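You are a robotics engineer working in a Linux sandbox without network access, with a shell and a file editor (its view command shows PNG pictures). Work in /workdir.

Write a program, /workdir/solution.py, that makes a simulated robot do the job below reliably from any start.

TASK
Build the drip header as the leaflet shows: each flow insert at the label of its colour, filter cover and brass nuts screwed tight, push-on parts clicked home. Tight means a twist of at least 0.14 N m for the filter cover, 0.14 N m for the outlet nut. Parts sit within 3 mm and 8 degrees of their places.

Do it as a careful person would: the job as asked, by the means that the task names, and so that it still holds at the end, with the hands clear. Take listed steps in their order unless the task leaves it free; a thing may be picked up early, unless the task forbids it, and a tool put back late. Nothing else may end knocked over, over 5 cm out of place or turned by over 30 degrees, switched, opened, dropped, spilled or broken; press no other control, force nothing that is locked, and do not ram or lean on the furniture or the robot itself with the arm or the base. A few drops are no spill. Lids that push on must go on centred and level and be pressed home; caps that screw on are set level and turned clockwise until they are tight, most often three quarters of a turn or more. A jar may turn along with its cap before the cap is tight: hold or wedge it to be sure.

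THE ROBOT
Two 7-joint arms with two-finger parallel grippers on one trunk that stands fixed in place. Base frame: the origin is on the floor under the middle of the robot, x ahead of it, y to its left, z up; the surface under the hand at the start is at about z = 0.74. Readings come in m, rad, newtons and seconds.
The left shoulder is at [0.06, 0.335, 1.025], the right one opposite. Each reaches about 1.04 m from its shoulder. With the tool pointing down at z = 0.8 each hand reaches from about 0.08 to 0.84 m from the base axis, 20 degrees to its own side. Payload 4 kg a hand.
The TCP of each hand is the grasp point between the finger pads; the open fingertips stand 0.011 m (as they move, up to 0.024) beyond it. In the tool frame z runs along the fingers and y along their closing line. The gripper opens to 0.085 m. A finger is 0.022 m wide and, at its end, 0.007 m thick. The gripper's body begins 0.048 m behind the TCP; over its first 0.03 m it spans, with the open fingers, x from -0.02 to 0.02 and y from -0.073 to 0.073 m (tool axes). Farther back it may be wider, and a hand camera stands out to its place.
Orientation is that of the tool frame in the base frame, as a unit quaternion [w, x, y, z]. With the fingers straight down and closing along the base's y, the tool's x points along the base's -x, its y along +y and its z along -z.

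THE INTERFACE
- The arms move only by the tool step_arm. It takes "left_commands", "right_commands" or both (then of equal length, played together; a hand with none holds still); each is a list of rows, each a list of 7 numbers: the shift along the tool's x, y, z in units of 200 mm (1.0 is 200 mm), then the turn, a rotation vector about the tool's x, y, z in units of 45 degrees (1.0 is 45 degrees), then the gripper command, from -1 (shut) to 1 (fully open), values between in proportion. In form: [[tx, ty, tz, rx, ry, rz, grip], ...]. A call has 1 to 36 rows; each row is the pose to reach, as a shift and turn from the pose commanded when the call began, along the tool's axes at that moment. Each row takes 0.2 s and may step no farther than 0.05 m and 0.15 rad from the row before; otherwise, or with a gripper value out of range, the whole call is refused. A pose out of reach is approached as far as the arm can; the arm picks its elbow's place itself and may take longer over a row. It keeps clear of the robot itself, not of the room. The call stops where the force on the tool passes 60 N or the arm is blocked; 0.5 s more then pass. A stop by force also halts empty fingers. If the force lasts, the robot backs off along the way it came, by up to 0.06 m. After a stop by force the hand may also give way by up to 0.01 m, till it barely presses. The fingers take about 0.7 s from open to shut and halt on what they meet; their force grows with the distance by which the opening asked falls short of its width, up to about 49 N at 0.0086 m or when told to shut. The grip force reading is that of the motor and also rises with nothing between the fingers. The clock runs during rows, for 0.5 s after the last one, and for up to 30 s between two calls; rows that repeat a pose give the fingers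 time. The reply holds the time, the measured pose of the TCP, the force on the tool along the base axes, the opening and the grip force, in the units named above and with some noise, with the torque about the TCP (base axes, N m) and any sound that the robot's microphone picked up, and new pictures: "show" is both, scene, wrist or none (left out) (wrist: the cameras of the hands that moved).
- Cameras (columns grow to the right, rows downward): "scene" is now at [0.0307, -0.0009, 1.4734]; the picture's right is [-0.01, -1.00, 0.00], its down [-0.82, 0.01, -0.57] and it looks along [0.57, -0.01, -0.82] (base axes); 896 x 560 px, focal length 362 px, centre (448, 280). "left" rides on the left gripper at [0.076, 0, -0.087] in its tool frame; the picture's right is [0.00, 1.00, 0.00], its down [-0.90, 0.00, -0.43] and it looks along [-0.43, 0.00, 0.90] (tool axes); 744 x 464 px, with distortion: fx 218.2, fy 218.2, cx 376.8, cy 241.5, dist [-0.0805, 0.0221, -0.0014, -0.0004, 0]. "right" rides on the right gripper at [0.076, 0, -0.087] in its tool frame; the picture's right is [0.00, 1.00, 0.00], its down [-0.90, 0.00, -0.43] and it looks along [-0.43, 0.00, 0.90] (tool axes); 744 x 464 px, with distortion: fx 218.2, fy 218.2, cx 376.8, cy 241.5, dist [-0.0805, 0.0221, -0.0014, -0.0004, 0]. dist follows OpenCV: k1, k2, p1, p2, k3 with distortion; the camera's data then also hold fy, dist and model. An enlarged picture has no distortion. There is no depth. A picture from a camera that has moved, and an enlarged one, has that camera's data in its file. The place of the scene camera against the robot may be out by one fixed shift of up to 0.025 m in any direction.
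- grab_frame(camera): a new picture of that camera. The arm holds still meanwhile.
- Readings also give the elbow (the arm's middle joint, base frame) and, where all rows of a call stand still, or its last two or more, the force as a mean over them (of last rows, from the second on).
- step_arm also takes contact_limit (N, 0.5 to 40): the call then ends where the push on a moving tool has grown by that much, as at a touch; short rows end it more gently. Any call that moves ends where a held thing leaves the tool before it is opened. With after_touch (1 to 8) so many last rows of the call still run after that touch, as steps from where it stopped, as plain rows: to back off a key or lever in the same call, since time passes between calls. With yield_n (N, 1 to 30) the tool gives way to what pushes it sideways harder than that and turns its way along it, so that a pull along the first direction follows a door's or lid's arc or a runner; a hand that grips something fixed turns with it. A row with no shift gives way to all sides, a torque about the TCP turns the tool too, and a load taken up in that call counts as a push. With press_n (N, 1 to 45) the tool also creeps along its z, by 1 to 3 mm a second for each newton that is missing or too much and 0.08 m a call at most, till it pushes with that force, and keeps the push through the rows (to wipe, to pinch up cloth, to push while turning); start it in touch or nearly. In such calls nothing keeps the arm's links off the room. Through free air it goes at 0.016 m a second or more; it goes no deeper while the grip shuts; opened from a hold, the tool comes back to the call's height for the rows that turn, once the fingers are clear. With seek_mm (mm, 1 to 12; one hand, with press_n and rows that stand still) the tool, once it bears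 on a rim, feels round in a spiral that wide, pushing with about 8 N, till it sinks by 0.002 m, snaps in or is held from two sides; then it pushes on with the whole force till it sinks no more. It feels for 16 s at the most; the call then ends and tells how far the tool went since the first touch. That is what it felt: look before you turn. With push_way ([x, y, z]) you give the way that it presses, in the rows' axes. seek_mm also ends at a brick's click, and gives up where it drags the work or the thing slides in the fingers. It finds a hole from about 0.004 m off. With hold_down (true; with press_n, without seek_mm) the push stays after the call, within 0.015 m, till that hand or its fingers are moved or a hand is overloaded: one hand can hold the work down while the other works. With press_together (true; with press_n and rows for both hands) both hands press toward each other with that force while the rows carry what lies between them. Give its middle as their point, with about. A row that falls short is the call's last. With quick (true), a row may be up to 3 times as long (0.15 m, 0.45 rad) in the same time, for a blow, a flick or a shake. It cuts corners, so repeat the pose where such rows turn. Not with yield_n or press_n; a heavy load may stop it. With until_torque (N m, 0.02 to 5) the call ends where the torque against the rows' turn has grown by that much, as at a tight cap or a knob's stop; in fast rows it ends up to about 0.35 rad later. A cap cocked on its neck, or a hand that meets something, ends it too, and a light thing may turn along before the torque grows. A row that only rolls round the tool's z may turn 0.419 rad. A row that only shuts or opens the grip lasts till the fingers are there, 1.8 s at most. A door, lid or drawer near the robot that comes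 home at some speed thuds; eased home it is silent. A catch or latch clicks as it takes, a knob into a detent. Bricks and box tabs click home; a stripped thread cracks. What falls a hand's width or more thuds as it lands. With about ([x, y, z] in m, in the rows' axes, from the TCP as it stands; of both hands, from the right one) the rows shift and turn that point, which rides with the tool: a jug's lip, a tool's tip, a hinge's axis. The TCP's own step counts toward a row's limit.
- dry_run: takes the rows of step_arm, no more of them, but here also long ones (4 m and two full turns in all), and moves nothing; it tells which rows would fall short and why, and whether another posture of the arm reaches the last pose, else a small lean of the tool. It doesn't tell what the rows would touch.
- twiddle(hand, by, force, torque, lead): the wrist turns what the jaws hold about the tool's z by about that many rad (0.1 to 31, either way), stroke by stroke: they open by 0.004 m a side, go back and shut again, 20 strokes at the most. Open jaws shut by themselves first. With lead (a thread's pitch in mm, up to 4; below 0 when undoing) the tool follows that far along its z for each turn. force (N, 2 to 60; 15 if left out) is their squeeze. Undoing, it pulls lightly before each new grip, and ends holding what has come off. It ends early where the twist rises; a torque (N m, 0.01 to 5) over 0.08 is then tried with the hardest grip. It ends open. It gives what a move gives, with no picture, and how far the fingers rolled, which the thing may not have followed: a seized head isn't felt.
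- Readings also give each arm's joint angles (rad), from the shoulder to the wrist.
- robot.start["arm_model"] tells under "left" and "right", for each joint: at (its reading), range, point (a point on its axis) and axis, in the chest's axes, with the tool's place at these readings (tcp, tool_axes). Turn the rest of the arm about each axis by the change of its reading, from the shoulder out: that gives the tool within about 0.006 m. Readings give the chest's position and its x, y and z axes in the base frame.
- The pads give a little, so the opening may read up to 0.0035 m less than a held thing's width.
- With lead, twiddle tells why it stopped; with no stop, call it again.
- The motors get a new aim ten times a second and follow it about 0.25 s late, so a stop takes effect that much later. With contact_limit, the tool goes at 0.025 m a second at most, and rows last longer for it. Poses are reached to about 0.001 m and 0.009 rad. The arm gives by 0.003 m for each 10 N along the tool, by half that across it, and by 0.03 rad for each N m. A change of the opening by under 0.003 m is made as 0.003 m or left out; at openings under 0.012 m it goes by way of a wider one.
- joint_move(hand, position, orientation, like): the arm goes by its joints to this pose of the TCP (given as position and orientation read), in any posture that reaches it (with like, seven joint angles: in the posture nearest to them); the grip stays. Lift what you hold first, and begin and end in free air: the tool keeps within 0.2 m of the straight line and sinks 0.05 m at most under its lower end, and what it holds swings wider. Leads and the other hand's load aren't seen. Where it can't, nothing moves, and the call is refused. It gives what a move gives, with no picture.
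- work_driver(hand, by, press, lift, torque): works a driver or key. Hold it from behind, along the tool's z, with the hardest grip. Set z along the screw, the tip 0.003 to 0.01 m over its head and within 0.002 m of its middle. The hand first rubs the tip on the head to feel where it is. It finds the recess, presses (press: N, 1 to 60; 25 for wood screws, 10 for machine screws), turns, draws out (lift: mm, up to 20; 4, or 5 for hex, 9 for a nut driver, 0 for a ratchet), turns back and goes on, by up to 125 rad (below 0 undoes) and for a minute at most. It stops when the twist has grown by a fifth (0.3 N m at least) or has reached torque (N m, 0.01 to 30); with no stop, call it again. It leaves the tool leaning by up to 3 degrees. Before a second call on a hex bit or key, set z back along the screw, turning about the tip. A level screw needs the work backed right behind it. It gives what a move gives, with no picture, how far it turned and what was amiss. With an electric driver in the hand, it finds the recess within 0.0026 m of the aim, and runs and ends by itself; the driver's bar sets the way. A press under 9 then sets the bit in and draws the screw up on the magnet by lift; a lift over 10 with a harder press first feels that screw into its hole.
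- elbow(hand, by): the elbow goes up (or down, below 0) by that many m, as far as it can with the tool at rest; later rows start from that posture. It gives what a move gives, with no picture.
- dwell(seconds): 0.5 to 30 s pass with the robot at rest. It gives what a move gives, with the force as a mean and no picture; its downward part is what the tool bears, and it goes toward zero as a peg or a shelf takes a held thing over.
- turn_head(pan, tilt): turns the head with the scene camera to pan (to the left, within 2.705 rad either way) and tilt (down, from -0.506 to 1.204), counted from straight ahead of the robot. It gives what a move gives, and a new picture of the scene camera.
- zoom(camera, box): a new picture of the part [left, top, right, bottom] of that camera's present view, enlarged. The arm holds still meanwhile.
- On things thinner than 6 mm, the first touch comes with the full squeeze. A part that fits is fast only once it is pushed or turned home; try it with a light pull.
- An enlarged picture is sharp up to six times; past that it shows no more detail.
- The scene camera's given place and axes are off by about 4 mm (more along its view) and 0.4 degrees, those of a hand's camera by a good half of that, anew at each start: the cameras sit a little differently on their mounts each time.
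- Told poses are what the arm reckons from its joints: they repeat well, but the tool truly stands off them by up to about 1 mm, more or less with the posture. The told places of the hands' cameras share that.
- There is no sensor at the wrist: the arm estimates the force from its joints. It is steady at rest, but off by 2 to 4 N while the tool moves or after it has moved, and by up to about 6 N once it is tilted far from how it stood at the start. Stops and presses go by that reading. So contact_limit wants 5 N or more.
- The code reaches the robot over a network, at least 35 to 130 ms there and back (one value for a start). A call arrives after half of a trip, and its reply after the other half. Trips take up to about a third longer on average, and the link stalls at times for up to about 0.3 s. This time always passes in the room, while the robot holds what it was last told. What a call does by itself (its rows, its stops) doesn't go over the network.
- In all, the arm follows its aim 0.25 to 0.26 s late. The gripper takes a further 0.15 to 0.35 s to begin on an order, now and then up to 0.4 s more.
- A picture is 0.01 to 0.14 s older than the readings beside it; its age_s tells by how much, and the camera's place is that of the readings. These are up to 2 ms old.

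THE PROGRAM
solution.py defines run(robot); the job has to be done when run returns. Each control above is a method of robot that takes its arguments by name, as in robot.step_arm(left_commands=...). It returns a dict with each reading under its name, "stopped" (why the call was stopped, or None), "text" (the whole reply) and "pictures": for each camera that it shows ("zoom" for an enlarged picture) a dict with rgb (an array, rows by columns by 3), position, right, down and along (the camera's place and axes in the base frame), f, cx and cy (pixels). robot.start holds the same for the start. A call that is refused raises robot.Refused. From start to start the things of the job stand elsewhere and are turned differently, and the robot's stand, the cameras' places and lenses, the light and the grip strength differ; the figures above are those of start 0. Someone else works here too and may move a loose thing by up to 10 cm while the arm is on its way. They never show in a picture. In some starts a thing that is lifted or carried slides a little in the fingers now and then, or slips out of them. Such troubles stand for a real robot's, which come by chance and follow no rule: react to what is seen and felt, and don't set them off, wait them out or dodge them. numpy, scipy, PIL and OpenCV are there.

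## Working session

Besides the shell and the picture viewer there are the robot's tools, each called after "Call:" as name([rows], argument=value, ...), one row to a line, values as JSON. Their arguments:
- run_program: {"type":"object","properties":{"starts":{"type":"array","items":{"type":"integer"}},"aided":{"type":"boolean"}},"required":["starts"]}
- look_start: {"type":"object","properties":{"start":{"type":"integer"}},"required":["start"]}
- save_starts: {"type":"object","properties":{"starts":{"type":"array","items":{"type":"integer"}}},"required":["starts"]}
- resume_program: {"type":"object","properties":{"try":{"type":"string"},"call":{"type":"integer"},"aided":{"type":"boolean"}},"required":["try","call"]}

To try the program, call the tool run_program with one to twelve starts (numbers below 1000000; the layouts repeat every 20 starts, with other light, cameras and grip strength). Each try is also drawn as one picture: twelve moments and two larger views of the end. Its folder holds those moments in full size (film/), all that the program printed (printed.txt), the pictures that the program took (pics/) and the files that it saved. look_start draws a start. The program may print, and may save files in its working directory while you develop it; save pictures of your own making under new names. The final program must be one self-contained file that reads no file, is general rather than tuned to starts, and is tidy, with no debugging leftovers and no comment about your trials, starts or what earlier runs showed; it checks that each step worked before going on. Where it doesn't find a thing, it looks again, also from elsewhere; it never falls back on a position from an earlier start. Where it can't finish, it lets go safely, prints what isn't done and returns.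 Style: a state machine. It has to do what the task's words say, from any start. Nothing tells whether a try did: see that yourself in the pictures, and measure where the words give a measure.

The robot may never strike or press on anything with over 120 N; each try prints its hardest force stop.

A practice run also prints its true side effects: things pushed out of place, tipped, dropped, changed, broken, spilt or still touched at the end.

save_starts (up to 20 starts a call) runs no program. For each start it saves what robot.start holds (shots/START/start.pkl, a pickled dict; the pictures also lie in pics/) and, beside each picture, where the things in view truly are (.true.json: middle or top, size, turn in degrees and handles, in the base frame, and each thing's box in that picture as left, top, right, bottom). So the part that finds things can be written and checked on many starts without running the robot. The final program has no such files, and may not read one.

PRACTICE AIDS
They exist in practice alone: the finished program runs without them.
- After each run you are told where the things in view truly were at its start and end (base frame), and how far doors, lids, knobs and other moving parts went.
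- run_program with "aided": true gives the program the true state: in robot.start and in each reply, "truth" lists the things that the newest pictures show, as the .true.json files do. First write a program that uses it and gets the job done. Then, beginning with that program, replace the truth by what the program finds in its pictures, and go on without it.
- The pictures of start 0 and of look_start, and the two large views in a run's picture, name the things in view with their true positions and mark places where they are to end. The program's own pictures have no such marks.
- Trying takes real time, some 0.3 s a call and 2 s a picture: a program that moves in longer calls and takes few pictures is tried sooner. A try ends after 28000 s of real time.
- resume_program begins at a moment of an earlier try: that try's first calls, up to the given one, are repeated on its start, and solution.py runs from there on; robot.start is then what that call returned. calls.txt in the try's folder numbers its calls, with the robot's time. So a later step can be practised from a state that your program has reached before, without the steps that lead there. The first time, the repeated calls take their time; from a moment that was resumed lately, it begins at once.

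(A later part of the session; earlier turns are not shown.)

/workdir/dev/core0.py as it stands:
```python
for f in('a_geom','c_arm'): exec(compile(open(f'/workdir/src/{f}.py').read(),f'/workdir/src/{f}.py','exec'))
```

```bash
cd /workdir && cat src/e_world.py
```

```text
# ---------------------------------------------------------------- finding things

class Evidence:
    """What a picture shows that the known solids and the bare mat do not explain."""

    def __init__(self, view, known, mat=None):
        self.view, self.shades = view, shade(view.rgb)
        self.depth, self.expected = view.draw(known)
        hand_depth = view.draw(view.hand)[0]
        self.open = cv2.dilate(np.isfinite(hand_depth).astype(np.uint8), np.ones((3, 3))) == 0
        if mat is not None:
            self.open &= view.inside(mat)
        self.base = np.zeros(self.depth.shape, np.float32)
        self._expect(np.s_[:, :])

    def _expect(self, window):
        expected = np.maximum(self.expected[window], MAT)
        for colour in np.unique(expected):
            here = expected == colour
            self.base[window][here] = np.maximum(likeness(self.shades[window][here], colour), ANY_COLOUR)

    def add(self, solids):
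        """Counts the solids among the known ones."""
        window = self.view.window(solids[0].corners)
        if self.depth[window].size:
            depth, colour = self.view.cut(window).draw(solids)
            front = depth < self.depth[window]
            self.depth[window][front], self.expected[window][front] = depth[front], colour[front]
            self._expect(window)

    def gain(self, colour, window):
        """For each pixel, from -1 to 1: how much better this colour explains it."""
        own, base = np.maximum(likeness(self.shades[window], colour), ANY_COLOUR), self.base[window]
        gain = np.tanh((own - base) / 3.0) - 0.4 * np.exp(ANY_COLOUR - np.maximum(own, base))
        return (gain * self.open[window]).astype(np.float32)

    def support(self, solids):
        """The area (m2) that speaks for the solids, and that area as a share of what shows of them."""
        window = self.view.window(solids[0].corners)
        if not self.depth[window].size:
            return 0.0, 0.0
        depth, colours = self.view.cut(window).draw(solids)
        seen = (depth < self.depth[window] + 2.0 * MM) & self.open[window]
        total = sum(self.gain(colour, window)[seen & (colours == colour)].sum()
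                    for colour in np.unique(colours[seen & (colours >= 0)]))
        area = total / self.view.scale(solids[0].ball[0]) ** 2
        return area, total / max(np.sum(seen & (colours >= 0)), 0.6 * np.sum(colours >= 0), 1)

    def hides(self, solid):
        """Whether known solids or the hand hide most of this solid."""
        window = self.view.window(solid.corners)
        if not self.depth[window].size:
            return True
        depth, colours = self.view.outline(solid, window)
        return np.sum((depth < self.depth[window]) & self.open[window]) < 0.5 * np.sum(colours >= 0)

    def strange(self, point, radius):
        """The unexplained area (m2) round a point on the mat."""
        window = self.view.window(point + radius * circle(8))
        if not self.depth[window].size:
            return 0.0
        odd = (self.base[window] < -1.0) & self.open[window] & (self.expected[window] < 0)
        odd = cv2.morphologyEx(odd.astype(np.uint8), cv2.MORPH_OPEN, np.ones((7, 7)))
        return odd.sum() / self.view.scale(point) ** 2

    def patches(self, colour, least):
        """The unexplained patches of a colour with this area (m2) or more: (area, pixels)."""
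        odd = self.open & (self.base < 0.5)
        mask = np.zeros(odd.shape, np.uint8)
        mask[odd] = likeness(self.shades[odd], colour) > np.maximum(self.base[odd] + 2.0, -1.5)
        mask = cv2.morphologyEx(mask, cv2.MORPH_CLOSE, np.ones((2, 2)))
        mask = cv2.morphologyEx(mask, cv2.MORPH_OPEN, np.ones((4, 4)))
        _, labels, stats, middles = cv2.connectedComponentsWithStats(mask)
        areas = stats[:, 4] / self.view.scale(self.view.on_level(middles, TABLE_Z + 0.02)) ** 2
        found = []
        for k in np.flatnonzero(areas[1:] >= least) + 1:
            left, top, width, height = stats[k, :4]
            rows, columns = np.nonzero(labels[top:top + height, left:left + width] == k)
            found.append((areas[k], np.column_stack([columns + left, rows + top]).astype(float)))
        return sorted(found, key=lambda patch: -patch[0])

    def slide(self, bodies, reach):
        """For each body (a list of solids): the best shift in the picture, with its score."""
        corners = np.vstack([solid.corners for body in bodies for solid in body])
        reach = int(reach * self.view.scale(corners.mean(axis=0))) + 1
        window = self.view.window(corners)
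        rows, columns = window
        if not self.depth[window].size:
            return [(-np.inf, np.zeros(2))] * len(bodies)
        wide = self.view.window(corners, reach)
        margins = ((reach - rows.start + wide[0].start, reach + rows.stop - wide[0].stop),
                   (reach - columns.start + wide[1].start, reach + columns.stop - wide[1].stop))
        gains, results, patch = {}, [], self.view.cut(window)
        for body in bodies:
            colours, scores = patch.draw(body)[1], np.zeros((2 * reach + 1,) * 2, np.float32)
            for colour in np.unique(colours[colours >= 0]):
                if colour not in gains:
                    gains[colour] = np.pad(self.gain(colour, wide), margins)
                scores += cv2.matchTemplate(gains[colour], (colours == colour).astype(np.float32),
                                            cv2.TM_CCORR)
            _, best, _, place = cv2.minMaxLoc(scores)
            results.append((best, np.array(place) - float(reach)))
        return results


def solids_of(things):
    return [solid for thing in things for solid in thing.solids]


def thing_freedom(thing):
    """The ways in which a resting thing may be off its guessed place."""
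    shifts = [(4 * MM, 0, 0), (0, 4 * MM, 0)]
    if not thing.kind.leans:
        return freedom(shifts, [0.1 * UP])
    if thing.lean < 1.0 or thing.lean > 179.0:
        return freedom([*shifts, 0.3 * MM * UP])
    return freedom([*shifts, 0.7 * MM * UP], [0.15 * UP, 0.04 * unit(np.cross(UP, thing.frame.z))])


def trace_thing(thing, views, others, span=3.0 * MM, twists=None):
    """Fits the thing to the edges in the views; gives the share of its edges that was found."""
    twists = thing_freedom(thing) if twists is None else twists
    near = [solid for solid in others if norm(solid.ball[0] - thing.middle) < solid.ball[1] + 0.15]
    thing.frame, found = fit(thing.kind.solids, thing.frame, twists, views, near,
                             span, spacing=(1.2 if thing.kind.leans else 2.5) * MM,
                             rough=thing.kind.rough)
    return found


def tell_ends(thing, view, others):
    """Turns the thing end for end if its dark mark says so; tells whether an end showed clearly."""
    kind, toward = thing.kind, unit(view.eye.p - thing.middle)
    marked_top, inner, outer = kind.mark
    top_shows = toward @ thing.frame.z > 0.0
    rings = thing.frame.to_base(MM * np.array([inner, outer])[:, None, None] * circle(24)
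                                + kind.height * top_shows * UP)
    runs = rings.reshape(-1, 3) - view.eye.p
    hidden = cast([*others, *view.hand], view.eye.p, unit(runs))[0] < norm(runs) - 2.0 * MM
    if abs(toward @ thing.frame.z) < 0.3 or hidden.mean() > 0.3:
        return False
    middle, rim = np.median(view.sample(view.project(rings)).max(axis=-1), axis=1)
    if (middle < 0.76 * rim) != (top_shows == marked_top):
        thing.frame = thing.frame.turned(np.pi * thing.frame.axes[:, 0], thing.middle)
    return not 0.68 * rim < middle < 0.84 * rim


class World:
    """What is known of the header, the leaflet and the loose things."""

    def __init__(self):
        self.header, self.labels = None, ()
        self.seats, self.things = [], []
        self.leaflet, self.mat = [], None

    # ------------------------------------------------------------ what stands where

    def place(self, seat):
        return self.header @ seat.foot

    def body(self):
        """The header with the parts that are on it, in its own frame."""
        return header_solids(self.labels) + [Solid(seat.kind.shape, seat.foot, False)
                                             for seat in self.seats if seat.done]

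    def fixed(self):
        return [solid.carried(self.header) for solid in self.body()] + self.leaflet

    def solids(self, without=None):
        return self.fixed() + solids_of(thing for thing in self.things if thing is not without)

    def loose(self, kind):
        return [thing for thing in self.things if thing.kind is kind]

    def wanted(self):
        """How many things of each kind lie loose."""
        return Counter([*RACKS, *(seat.kind for seat in self.seats if not seat.done)])

    def on_mat(self, point, margin=0.0):
        return within(self.mat, point) > margin

    def floor(self, point, things):
        """The height of the mat, board or rack under this point."""
        probe = np.array([[*point[:2], TABLE_Z + 0.006]])
        for solid in [Solid(BOARD, self.header), *(thing.solid for thing in things if thing.kind in RACKS)]:
            if solid.shape.gap(solid.frame.to_local(probe))[0] < 0.0:
                return TABLE_Z + solid.shape.high[2]
        return TABLE_Z

    # ------------------------------------------------------------ the header and its surroundings

    def find_header(self, view, guess=None):
        """Finds the header in a view, near the guess or else at the largest patch of wood."""
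        start = guess.p if guess else view.on_level(view.size / 2.0, TABLE_Z)
        evidence, body = Evidence(view.coarse(start, 3.0 * MM), []), header_solids(self.labels)
        if guess:
            frames = [guess]
        else:
            middles = [evidence.view.on_level(pixels.mean(axis=0), TABLE_Z)
                       for _, pixels in evidence.patches(WOOD, 0.01)[:3]]
            frames = [Frame.level(middle, yaw) @ spot(-30, -60) for middle in middles
                      for yaw in range(-40, 41, 8)]
        if not frames:
            raise Trouble("the header was not seen")
        results = [evidence.slide([[solid.carried(frame) for solid in body]], 0.05 if guess else 0.16)[0]
                   for frame in frames]
        best = int(np.argmax([score for score, _ in results]))
        pixel = evidence.view.project(frames[best].p) + results[best][1]
        frame = Frame(evidence.view.on_level(pixel, TABLE_Z), frames[best].axes)
        twists = freedom(np.diag([0.01, 0.01, 0.02]), [0.1 * UP])
        for span in (12.0 * MM, 4.0 * MM):
            frame, found = fit(body, frame, twists, [view], span=span, spacing=3.0 * MM)
        if found < 0.4:
            raise Trouble("the header was not recognised")
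        return frame

    def read_labels(self, view):
        """Notes which colour lies before which outlet."""
        face = MM * np.stack(np.meshgrid(np.linspace(-39, -23, 9), np.linspace(-23, 23, 24),
                                         [BOARD_TOP]), axis=-1).reshape(1, -1, 3)
        shares_of = []
        for y in OUTLETS_Y:
            shades = shade(view.sample(view.project((self.header @ spot(0, y)).to_base(face))))
            shares_of.append({colour: np.mean(likeness(shades, colour) > -1.5)
                              for colour in LABEL_COLOURS.values()})
        labels = max(itertools.permutations(LABEL_COLOURS.values()),
                     key=lambda order: sum(share[colour] for share, colour in zip(shares_of, order)))
        if sorted(share[colour] for share, colour in zip(shares_of, labels))[1] < 0.15:
            raise Trouble("the labels could not be read")
        self.labels, self.seats = labels, leaflet_steps(labels)

    def find_surroundings(self, view):
        """Finds the mat's outline and puts a leaning wall where the leaflet stands."""
        self.leaflet = []
        evidence = Evidence(view.coarse(self.header.p, 2.5 * MM), self.fixed())
        green = cv2.morphologyEx(((evidence.expected < 0) & (evidence.base > 1.0)).astype(np.uint8),
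                                 cv2.MORPH_OPEN, np.ones((7, 7)))
        _, labels, stats, _ = cv2.connectedComponentsWithStats(green)
        pixels = np.argwhere(labels == 1 + np.argmax(stats[1:, 4]))[:, ::-1].astype(float)
        points = self.header.to_local(evidence.view.on_level(pixels, TABLE_Z))

        def border(axis, sign):
            strips = np.round(points[:, 1 - axis] / 0.03)
            ends = [np.max(sign * points[strips == strip, axis]) for strip in np.unique(strips)]
            return sign * (np.percentile(ends, 60) - 0.015)

        self.mat = self.header.to_base(np.array([[border(0, x), border(1, y), 0.0]
                                                 for x, y in ((-1, -1), (1, -1), (1, 1), (-1, 1))]))
        sheets = [evidence.view.on_level(pixels, TABLE_Z) for _, pixels in evidence.patches(WHITE, 0.003)]
        sheets = [points for points in sheets if self.header.to_local(points)[:, 0].min() > 0.1
                  and self.on_mat(points[np.argmin(points[:, 0])])]
        if sheets:
            points = np.vstack(sheets)

            def along_edge(yaw):
                ahead = points @ heading(yaw)
                return np.sum(ahead < ahead.min() + 0.012)

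            frame = Frame.level(np.zeros(3), max(range(-40, 41, 2), key=along_edge))
            local = frame.to_local(points) / MM
            front = local[local[:, 0] < local[:, 0].min() + 80.0]
            wall = Block((0, front[:, 1].min() - 10, 0), (60, front[:, 1].max() + 10, 320), WHITE)
            foot = frame @ spot(front[:, 0].min() - 6.0, 0, TABLE_Z / MM)
            self.leaflet = [Solid(wall, foot.turned(math.radians(20.0) * foot.axes[:, 1], foot.p), False)]

    # ------------------------------------------------------------ the loose things

    def _guesses(self, evidence, kind, pixels, things):
        """The likeliest ways, unlike each other, for a thing of this kind to explain a patch."""
        view, middle = evidence.view, pixels.mean(axis=0)
        ways = [(yaw, 0) for yaw in range(0, 180, 6)] if kind in RACKS else [
            (yaw, lean) for lean in kind.leans for yaw in (range(0, 360, 20) if lean % 180 else [0])]
        heights = [resting(kind, UP, *way, TABLE_Z).to_base(kind.middle)[2] for way in ways]
        frames = [resting(kind, view.on_level(middle, height), *way, TABLE_Z)
                  for way, height in zip(ways, heights)]
        results = evidence.slide([[Solid(kind.shape, frame)] for frame in frames],
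                                 0.03 if kind in RACKS else kind.height / 2.0 + 0.006)
        scores = np.array([score for score, _ in results])
        chosen, guesses = [], []
        for k in np.argsort(-scores):
            if scores[k] > 0.7 * scores.max() and all(angle(frames[k].z, frames[j].z) > 40 for j in chosen):
                chosen.append(k)
        for k in chosen[:4]:
            centre = frames[k].to_base(kind.middle)
            pixel = view.project(centre) + results[k][1]
            floors = {TABLE_Z, self.floor(view.on_level(pixel, centre[2] + 0.016), things)}
            for floor in [TABLE_Z] if kind in RACKS else floors:
                point = view.on_level(pixel, centre[2] + floor - TABLE_Z)
                guesses.append(Thing(kind, resting(kind, point, *ways[k], floor)))
        for rack in things if kind.leans and kind.shape.drums[0][2] < 7.0 * MM else ():
            for x in rack.kind.holes:
                peg = Thing(kind, Frame((rack.frame @ spot(x, 0)).raised(rack.kind.height - HOLE_DEPTH).p))
                if norm(view.project(peg.middle) - middle) < 0.02 * view.scale(peg.middle):
                    guesses.append(peg)
        return guesses

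    def _plausibility(self, thing, things):
        """How readily a thing comes to rest like this."""
        bearers = [Solid(BOARD, self.header), *(other.solid for other in things if other.kind in RACKS)]
        if thing.kind in RACKS:
            return 1.0
        lowest = underside(thing.kind, thing.frame)
        pegged = thing.lean < 1.0 and TABLE_Z + 0.004 < lowest < TABLE_Z + 0.01
        odds = 1.0 if abs(thing.lean - thing.kind.leans[0]) < 25.0 else 0.86
        if not pegged and clearance(thing.frame.to_base(thing.kind.shape.skin), bearers) < -3.0 * MM:
            odds *= 0.7
        return odds * (0.9 if lowest > TABLE_Z + 0.01 else 1.0)

    def _best_of(self, guesses, view, evidence, things):
        """Fits rival guesses of one kind to the view; gives the best with its score."""
        others, rated = self.fixed() + solids_of(things), []
        for guess in guesses:
            found = trace_thing(guess, [view], others)
            area, share = evidence.support(guess.solids)
            if share > 0.3:
                rated.append((area * (0.4 + found) * self._plausibility(guess, things), guess))
        if not rated:
            return 0.0, None
        score, best = max(rated, key=lambda entry: entry[0])
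        best.sure = all(rival < 0.9 * score or angle(other.frame.z, best.frame.z) < 30.0
                        or (best.kind.even and angle(other.frame.z, best.frame.z) > 150.0)
                        for rival, other in rated)
        if best.kind.mark and not tell_ends(best, view, others):
            best.sure = False
        return score, best

    def _cases(self, view, evidence, kinds, things, earlier):
        """For each patch and kind of its colour: the best thing that explains it, with its score."""
        cases = []
        for colour in sorted({kind.colour for kind in kinds}):
            for area, pixels in evidence.patches(colour, 40.0 * MM * MM):
                rivals = []
                for kind in kinds:
                    face = 0.004 if kind in RACKS else kind.width * min(kind.width, kind.height)
                    if kind.colour == colour and 0.2 * face < area < 12.0 * face:
                        guesses = self._guesses(evidence, kind, pixels, things) + [
                            replace(thing) for thing in earlier if thing.kind is kind and
                            norm(pixels - evidence.view.project(thing.middle)).min() < 30.0]
                        rivals += [(evidence.support(guess.solids)[0], guess) for guess in guesses]
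                most = max([area for area, _ in rivals], default=0.0)
                for kind in kinds:
                    guesses = [guess for area, guess in rivals if guess.kind is kind and area > 0.5 * abs(most)]
                    cases.append(self._best_of(guesses, view, evidence, things))
        return sorted([case for case in cases if case[1]], key=lambda case: -case[0])

    def update(self, view, afresh=False):
        """Brings the things that the view shows up to date; gives the evidence that is left."""
        def shown(thing):
            skin = thing.frame.to_base(thing.kind.shape.skin)
            return view.shows(view.project(skin), 4.0).mean() > 0.9

        earlier = [thing for thing in self.things if afresh or (thing.kind not in RACKS and shown(thing))]
        things = [thing for thing in self.things if thing not in earlier]
        evidence = Evidence(view.coarse(view.on_level(view.size / 2.0, TABLE_Z), 1.0 * MM),
                            self.fixed() + solids_of(things), self.mat)

        def missing():
            return self.wanted() - Counter(thing.kind for thing in things)

        for racks in (True, False, False):
            kinds, count = [kind for kind in missing() if (kind in RACKS) == racks], len(things)
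            for _, thing in self._cases(view, evidence, kinds, things, earlier):
                if missing()[thing.kind] and evidence.support(thing.solids)[1] > 0.3:
                    things.append(thing)
                    evidence.add(thing.solids)
            if not racks and len(things) == count:
                break
        for thing in earlier:
            if missing()[thing.kind] and evidence.hides(thing.solid) and not any(
                    norm(other.middle - thing.middle) < 0.012 for other in things):
                things.append(replace(thing, sure=False))
        self.things = things
        return evidence
```

```bash
cd /workdir && cat dev/old_c_arm.py; cat solution.py
```

```text
# ---------------------------------------------------------------- the gripper's shape

FULL_OPENING = 0.085
PAD_HALF_WIDTH = 0.011
PAD_LENGTH = 0.0375
CAMERA_PLACE = np.array([0.076, 0.0, -0.087])
HAND_BOXES = MM * np.array([
    [(-20, -42, -100), (20, 42, -46)],       # palm
    [(-38, -38, -260), (38, 38, -97)],       # wrist
    [(62, -17, -116), (90, 17, -80)],        # camera
    [(85, -17, -110), (100, 17, -88)],
    [(-56, -20, -116), (-32, 20, -78)],      # block opposite the camera
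    [(35, -52, -162), (82, 52, -136)]])      # housing above the camera


def fingertip(opening):
    """How far beyond the TCP the fingertips stand; they swing on links of 57 mm."""
    swing = opening / 2.0 / 0.05715 - 0.094
    return 0.05715 * math.sqrt(1.0 - swing * swing) - 0.0324


def finger_boxes(opening):
    """Boxes round the pads, fingers and links, in the tool frame."""
    shapes = [(11, 0, 7, -38, 0), (11, 5, 14, -40, -6), (15, 2, 18, -48, -33),
              (15, 2, 33, -60, -41), (19, -2, 40, -80, -58), (20, -8, 46, -104, -78)]
    boxes = []
    for half, inner, outer, back, front in MM * np.array(shapes):
        z0, z1 = fingertip(opening) + back, fingertip(opening) + front
        y0, y1 = opening / 2.0 + inner, min(opening / 2.0 + outer, 0.076)
        boxes += [[(-half, y0, z0), (half, y1, z1)], [(-half, -y1, z0), (half, -y0, z1)]]
    return np.array(boxes)


def hand_points(opening):
    """Points on the whole hand, in the tool frame; densest at the fingertips."""
    fingers = finger_boxes(opening)
    return np.vstack([box_points(*box, 0.0056) for box in fingers[:4]]
                     + [box_points(*box, 0.011) for box in fingers[4:]]
                     + [box_points(*box, 0.02) for box in HAND_BOXES])


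# ---------------------------------------------------------------- one arm

class Arm:
    """Moves one arm and knows which poses suit it."""

    def __init__(self, link, name):
        self.link, self.name = link, name
        self.side = 1.0 if name == "left" else -1.0
        model = link.robot.start["arm_model"][name]
        joints = np.array(model["point"])
        self.shoulder = joints[1] + link.robot.start["chest position"]
        self.upper = np.linalg.norm(joints[3] - joints[1])
        self.fore = np.linalg.norm(joints[5] - joints[3])
        self.hand = np.linalg.norm(model["tcp"] - joints[5])
        self.grip = self.width
        self.camera_shift = np.zeros(3)
        self.aim = self.measured()

    def reading(self, what):
        return self.link.last[f"{self.name}_{what}"]

    @property
    def width(self):
        return self.reading("gripper_width")

    def measured(self):
        w, x, y, z = self.reading("orientation")
        return np.array(self.reading("position")), Rotation.from_quat([x, y, z, w]).as_matrix()

    @property
    def pose(self):
        p, axes = self.measured()
        yaw = bearing(axes[:, 1]) - 90.0
        return Pose(p, yaw, math.degrees(math.atan2(axes[2, 0], -axes[2, 2])))

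    def strain(self, p, axes):
        """How near the poses are to the arm's limits with the elbow up: under 1 suits it well."""
        z = axes[..., 2]
        wrist = p - self.hand * z
        reach = np.linalg.norm(wrist - self.shoulder, axis=-1)
        out = unit(wrist - self.shoulder)
        hinge = unit(np.cross(UP, out))
        along = (self.upper ** 2 - self.fore ** 2 + reach ** 2) / (2.0 * reach)
        rise = np.sqrt(np.maximum(self.upper ** 2 - along ** 2, 0.0))
        forearm = unit((reach - along)[..., None] * out - rise[..., None] * np.cross(out, hinge))
        bend_axis = unit(np.cross(forearm, z))

        def angle(a, b):
            return np.degrees(np.arccos(np.clip(np.sum(a * b, axis=-1), -1.0, 1.0)))

        bend = angle(forearm, z)
        return np.max([
            1.0 + (reach - (self.upper + self.fore - 0.012)) / 0.06,
            1.0 + (0.33 - reach) / 0.15,
            1.0 + (bend - 102.0) / 60.0,
            1.0 + (28.0 - bend) / 60.0,
            1.0 + (angle(bend_axis, hinge) - 80.0) / 100.0,
            1.0 + (40.0 - angle(bend_axis, axes[..., 1])) / 120.0,
            1.0 + (0.25 - wrist[..., 0]) / 0.25,
            1.0 + (np.abs(wrist[..., 1]) - 0.58) / 0.25], axis=0)

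    def suits(self, *poses, limit=1.0):
        return all(self.strain(pose.p, pose.axes) <= limit for pose in poses)

    def _polar(self, pose):
        """Distance and bearing from the shoulder, height, yaw against that bearing, tilt."""
        offset = pose.p - self.shoulder
        return np.array([np.hypot(*offset[:2]), bearing(offset), pose.p[2],
                         (pose.yaw - bearing(offset)) % 360.0, pose.tilt])

    def _from_polar(self, polar):
        radius, angle, z, spin, tilt = polar
        p = self.shoulder + radius * heading(angle)
        return Pose(np.array([p[0], p[1], z]), angle + spin, tilt)

    def sweep(self, start, end):
        """Row-sized steps round the shoulder, which never wind the wrist past its stop."""
        a, b = self._polar(start), self._polar(end)
        d = b - a
        length = np.linalg.norm([d[0], max(a[0], b[0]) * math.radians(d[1]), d[2]])
        count = int(max(length / 0.04, math.hypot(d[1] + d[3], d[4]) / 7.5)) + 1
        return [self._from_polar(a + d * k / count) for k in range(1, count + 1)]

    def drawn_in(self, pose, radius):
        """The pose with the tool upright, at this distance from the shoulder."""
        polar = self._polar(pose)
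        return self._from_polar([radius, polar[1], polar[2], np.clip(polar[3], 45.0, 315.0), 0.0])

    def line(self, end, step=0.04):
        """Row-sized steps on the straight line to a pose nearby."""
        start = self.pose
        d, spin, lean = end.p - start.p, wrap(end.yaw - start.yaw), end.tilt - start.tilt
        count = int(max(np.linalg.norm(d) / step, math.hypot(spin, lean) / 7.0)) + 1
        return [Pose(start.p + d * f, start.yaw + spin * f, start.tilt + lean * f)
                for f in np.arange(1, count + 1) / count]

    def _send(self, poses, **options):
        p, axes = self.aim
        grip = float(np.clip(2.0 * self.grip / FULL_OPENING - 1.0, -1.0, 1.0))
        rows = [[*(axes.T @ (pose.p - p) / 0.2),
                 *(Rotation.from_matrix(axes.T @ pose.axes).as_rotvec() / (np.pi / 4)), grip]
                for pose in poses]
        reply = self.link.call("step_arm", **{f"{self.name}_commands": rows}, **options)
        if reply["stopped"] or "out of reach" in reply["text"] or "press_n" in options:
            self.aim = self.measured()
        else:
            self.aim = (poses[-1].p, poses[-1].axes)
        return reply

    def follow(self, poses, **options):
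        """Goes through the poses; raises Trouble where the arm does not get to the last."""
        for first in range(0, len(poses), 22):
            reply = self._send(poses[first:first + 22], **options)
            if reply["stopped"]:
                raise Trouble(f"the {self.name} arm was stopped: {reply['stopped']}")
            if "out of reach" in reply["text"]:
                raise Trouble(f"the {self.name} arm did not reach its pose")

    def settle(self, pose, step=0.04, within=0.3 * MM):
        """Goes straight to the pose and takes out what error is left."""
        self.follow(self.line(pose, step) + [pose] * 2)
        for _ in range(3):
            p, axes = self.measured()
            askew = Rotation.from_matrix(axes.T @ pose.axes).magnitude()
            if np.linalg.norm(p - pose.p) < within and askew < 0.006:
                break
            self.aim = (p, axes)
            self.follow(self.line(pose) + [pose])

    def still(self, count=1, **options):
        """Rows that keep the pose, for the fingers or for a press."""
        grip = float(np.clip(2.0 * self.grip / FULL_OPENING - 1.0, -1.0, 1.0))
        reply = self.link.call("step_arm", **{f"{self.name}_commands": [[0.0] * 6 + [grip]] * count},
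                               **options)
        if reply["stopped"] or "press_n" in options:
            self.aim = self.measured()
        return reply

        self.grip = opening
        self.still()

    def feel_down(self, distance, limit=6.0):
        """Lowers the tool until it touches; tells whether it did."""
        p, axes = self.aim
        grip = float(np.clip(2.0 * self.grip / FULL_OPENING - 1.0, -1.0, 1.0))
        count = min(int(distance / 0.003) + 1, 36)
        rows = [[*(-axes[2] * distance * k / count / 0.2), 0.0, 0.0, 0.0, grip]
                for k in range(1, count + 1)]
        reply = self.link.call("step_arm", **{f"{self.name}_commands": rows}, contact_limit=limit)
        self.aim = self.measured() if reply["stopped"] else (p - distance * UP, axes)
        return bool(reply["stopped"])

    def press_down(self, force, rows=8, **options):
        return self.still(rows, press_n=force, push_way=list(-self.aim[1][2]), **options)

    @property
    def rest_pose(self):
        return Pose(np.array([0.34, 0.50 * self.side, 1.02]), 110.0 * self.side, 0.0)

    def unwind(self):
        """Goes by the joints to the rest pose, with the elbow up and the wrist in mid range."""
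        x, y, z, w = Rotation.from_matrix(self.rest_pose.axes).as_quat()
        self.link.call("joint_move", hand=self.name, position=list(self.rest_pose.p),
                       orientation=[w, x, y, z], like=[-0.5, 0.1, 0.0, 1.6, 0.0, 1.4, 1.7])
        self.aim = self.measured()


class Link:
    """The robot's controls, with the latest readings and the sounds heard."""

    def __init__(self, robot):
        self.robot, self.last, self.sounds = robot, robot.start, []

    def call(self, control, **arguments):
        try:
            reply = getattr(self.robot, control)(**arguments)
        except self.robot.Refused as refusal:
            raise Trouble(f"{control} was refused: {refusal}") from refusal
        if "left_position" in reply:
            self.last = reply
        if reply.get("heard"):
            self.sounds.append(str(reply["heard"]))
        return reply
import sys; sys.path.insert(0,'/workdir/dev')
from core0 import *
import pickle,time
np.set_printoptions(precision=4,suppress=True,linewidth=200)
LOG=[]
def zoom(a,P,k,tag):
    p,R=a.measured()
    c=R.T@(np.array(P)-p)-CAMERA_PLACE
    x=c[1];y=c@[-0.902,0,-0.431];z=c@[-0.431,0,0.902]
    u=np.clip(376.8+218.2*x/z,372/k,744-372/k);v=np.clip(241.5+218.2*y/z,232/k,464-232/k)
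    r=a.link.call('zoom',camera=a.name,box=[int(u-372/k),int(v-232/k),int(u+372/k),int(v+232/k)])
    z=dict(r['pictures']['zoom']); z.update(hand=a.name,tcp=p,R=R,tag=tag,w=a.width,q=a.reading('joint angles'),elbow=a.reading('elbow'),P=P); z['rgb']=cv2.imencode('.png',z['rgb'])[1]; LOG.append(z)
def travel(a,goal):
    s=a.pose; z=max(s.p[2],goal.p[2],0.9)
    s1=s.raised(z-s.p[2]);g1=goal.raised(z-goal.p[2])
    for via in([],[a.drawn_in(s1,.52),a.drawn_in(g1,.52)]):
        W=[s,s1,*via,g1,goal];P=[]
        for i in range(len(W)-1): P+=a.sweep(W[i],W[i+1])
        if a.suits(*P,limit=1.12): break
    a.follow(P+[goal]*2)
def view(a,P,D,beta,psi,tilts):
    az=bearing(P-a.shoulder)
    for t in tilts:
        R=tool_axes(az+psi,t);b=math.radians(beta)
        g=Pose(P-R@(CAMERA_PLACE+D*np.array([-math.sin(b),0,math.cos(b)])),az+psi,t)
        if a.suits(g,g.raised(max(0,0.9-g.p[2]))) and g.p[2]>0.835: return g
def run(robot):
    L=Link(robot);A={h:Arm(L,h) for h in HANDS};rng=np.random.default_rng(int(robot.start['left_position'][0]*1e4))
    T=robot.start['truth'];t0=time.time()
    for a in A.values(): a.unwind(); print(a.reading('joint angles'),a.reading('elbow'),L.last['t'])
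    r=L.call('turn_head',pan=0.0,tilt=1.0);c=r['pictures']['scene'];z=dict(c);z.update(hand='scene',tag='full');z['rgb']=cv2.imencode('.png',z['rgb'])[1];LOG.append(z)
    k=c['f']/362
    for u in(-1,0):
        for v in(-1,0):
            w,h=int(272*k),int(170*k);x,y=448+u*w,int(280+0*k)+v*h
            r=L.call('zoom',camera='scene',box=[x,y,x+w,y+h]);z=dict(r['pictures']['zoom']);z.update(hand='scene',tag='tile');z['rgb']=cv2.imencode('.png',z['rgb'])[1];LOG.append(z)
    O={0:(.625,-.065),4:(.675,-.115),5:(.625,.035),6:(.675,-.065),8:(.675,-.015),12:(.725,-.115),16:(.675,-.065),17:(.675,-.065)}
    for h,a in A.items():
        try:
            for psi,t,D in[(60,0,.19),(120,10,.19),(180,25,.19),(240,10,.19),(300,0,.19),(55,-25,.2),(305,-25,.2),(180,40,.27)]:
                P=np.array([0.62,0.04*a.side,0.752]);g=view(a,P,D,15,psi,[t,t+10,t+20])
                if g: travel(a,g);zoom(a,P,1.8,'board')
            for tt in T:
                P=np.array(tt['centre'])
                if P[1]*a.side<0.03*a.side: continue
                for i in range(20):
                    g=view(a,P,0.21,rng.uniform(10,25),rng.uniform(50,310),[0,15,30])
                    if g: travel(a,g);zoom(a,P,3,tt['name']);break
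            g=Pose(np.array([0.36,0.33*a.side,0.95]),90*a.side,0);travel(a,g)
            for w in(0.085,0.04):
                a.set_grip(w);zoom(a,g.p+[0,0,-0.0],2.6,'fingers')
            a.set_grip(0.085)
            travel(a,a.rest_pose)
        except Trouble as e: print(e,L.last['text']); a.unwind()
    pickle.dump((LOG,T),open('log.pkl','wb'));print(len(LOG),time.time()-t0)
```

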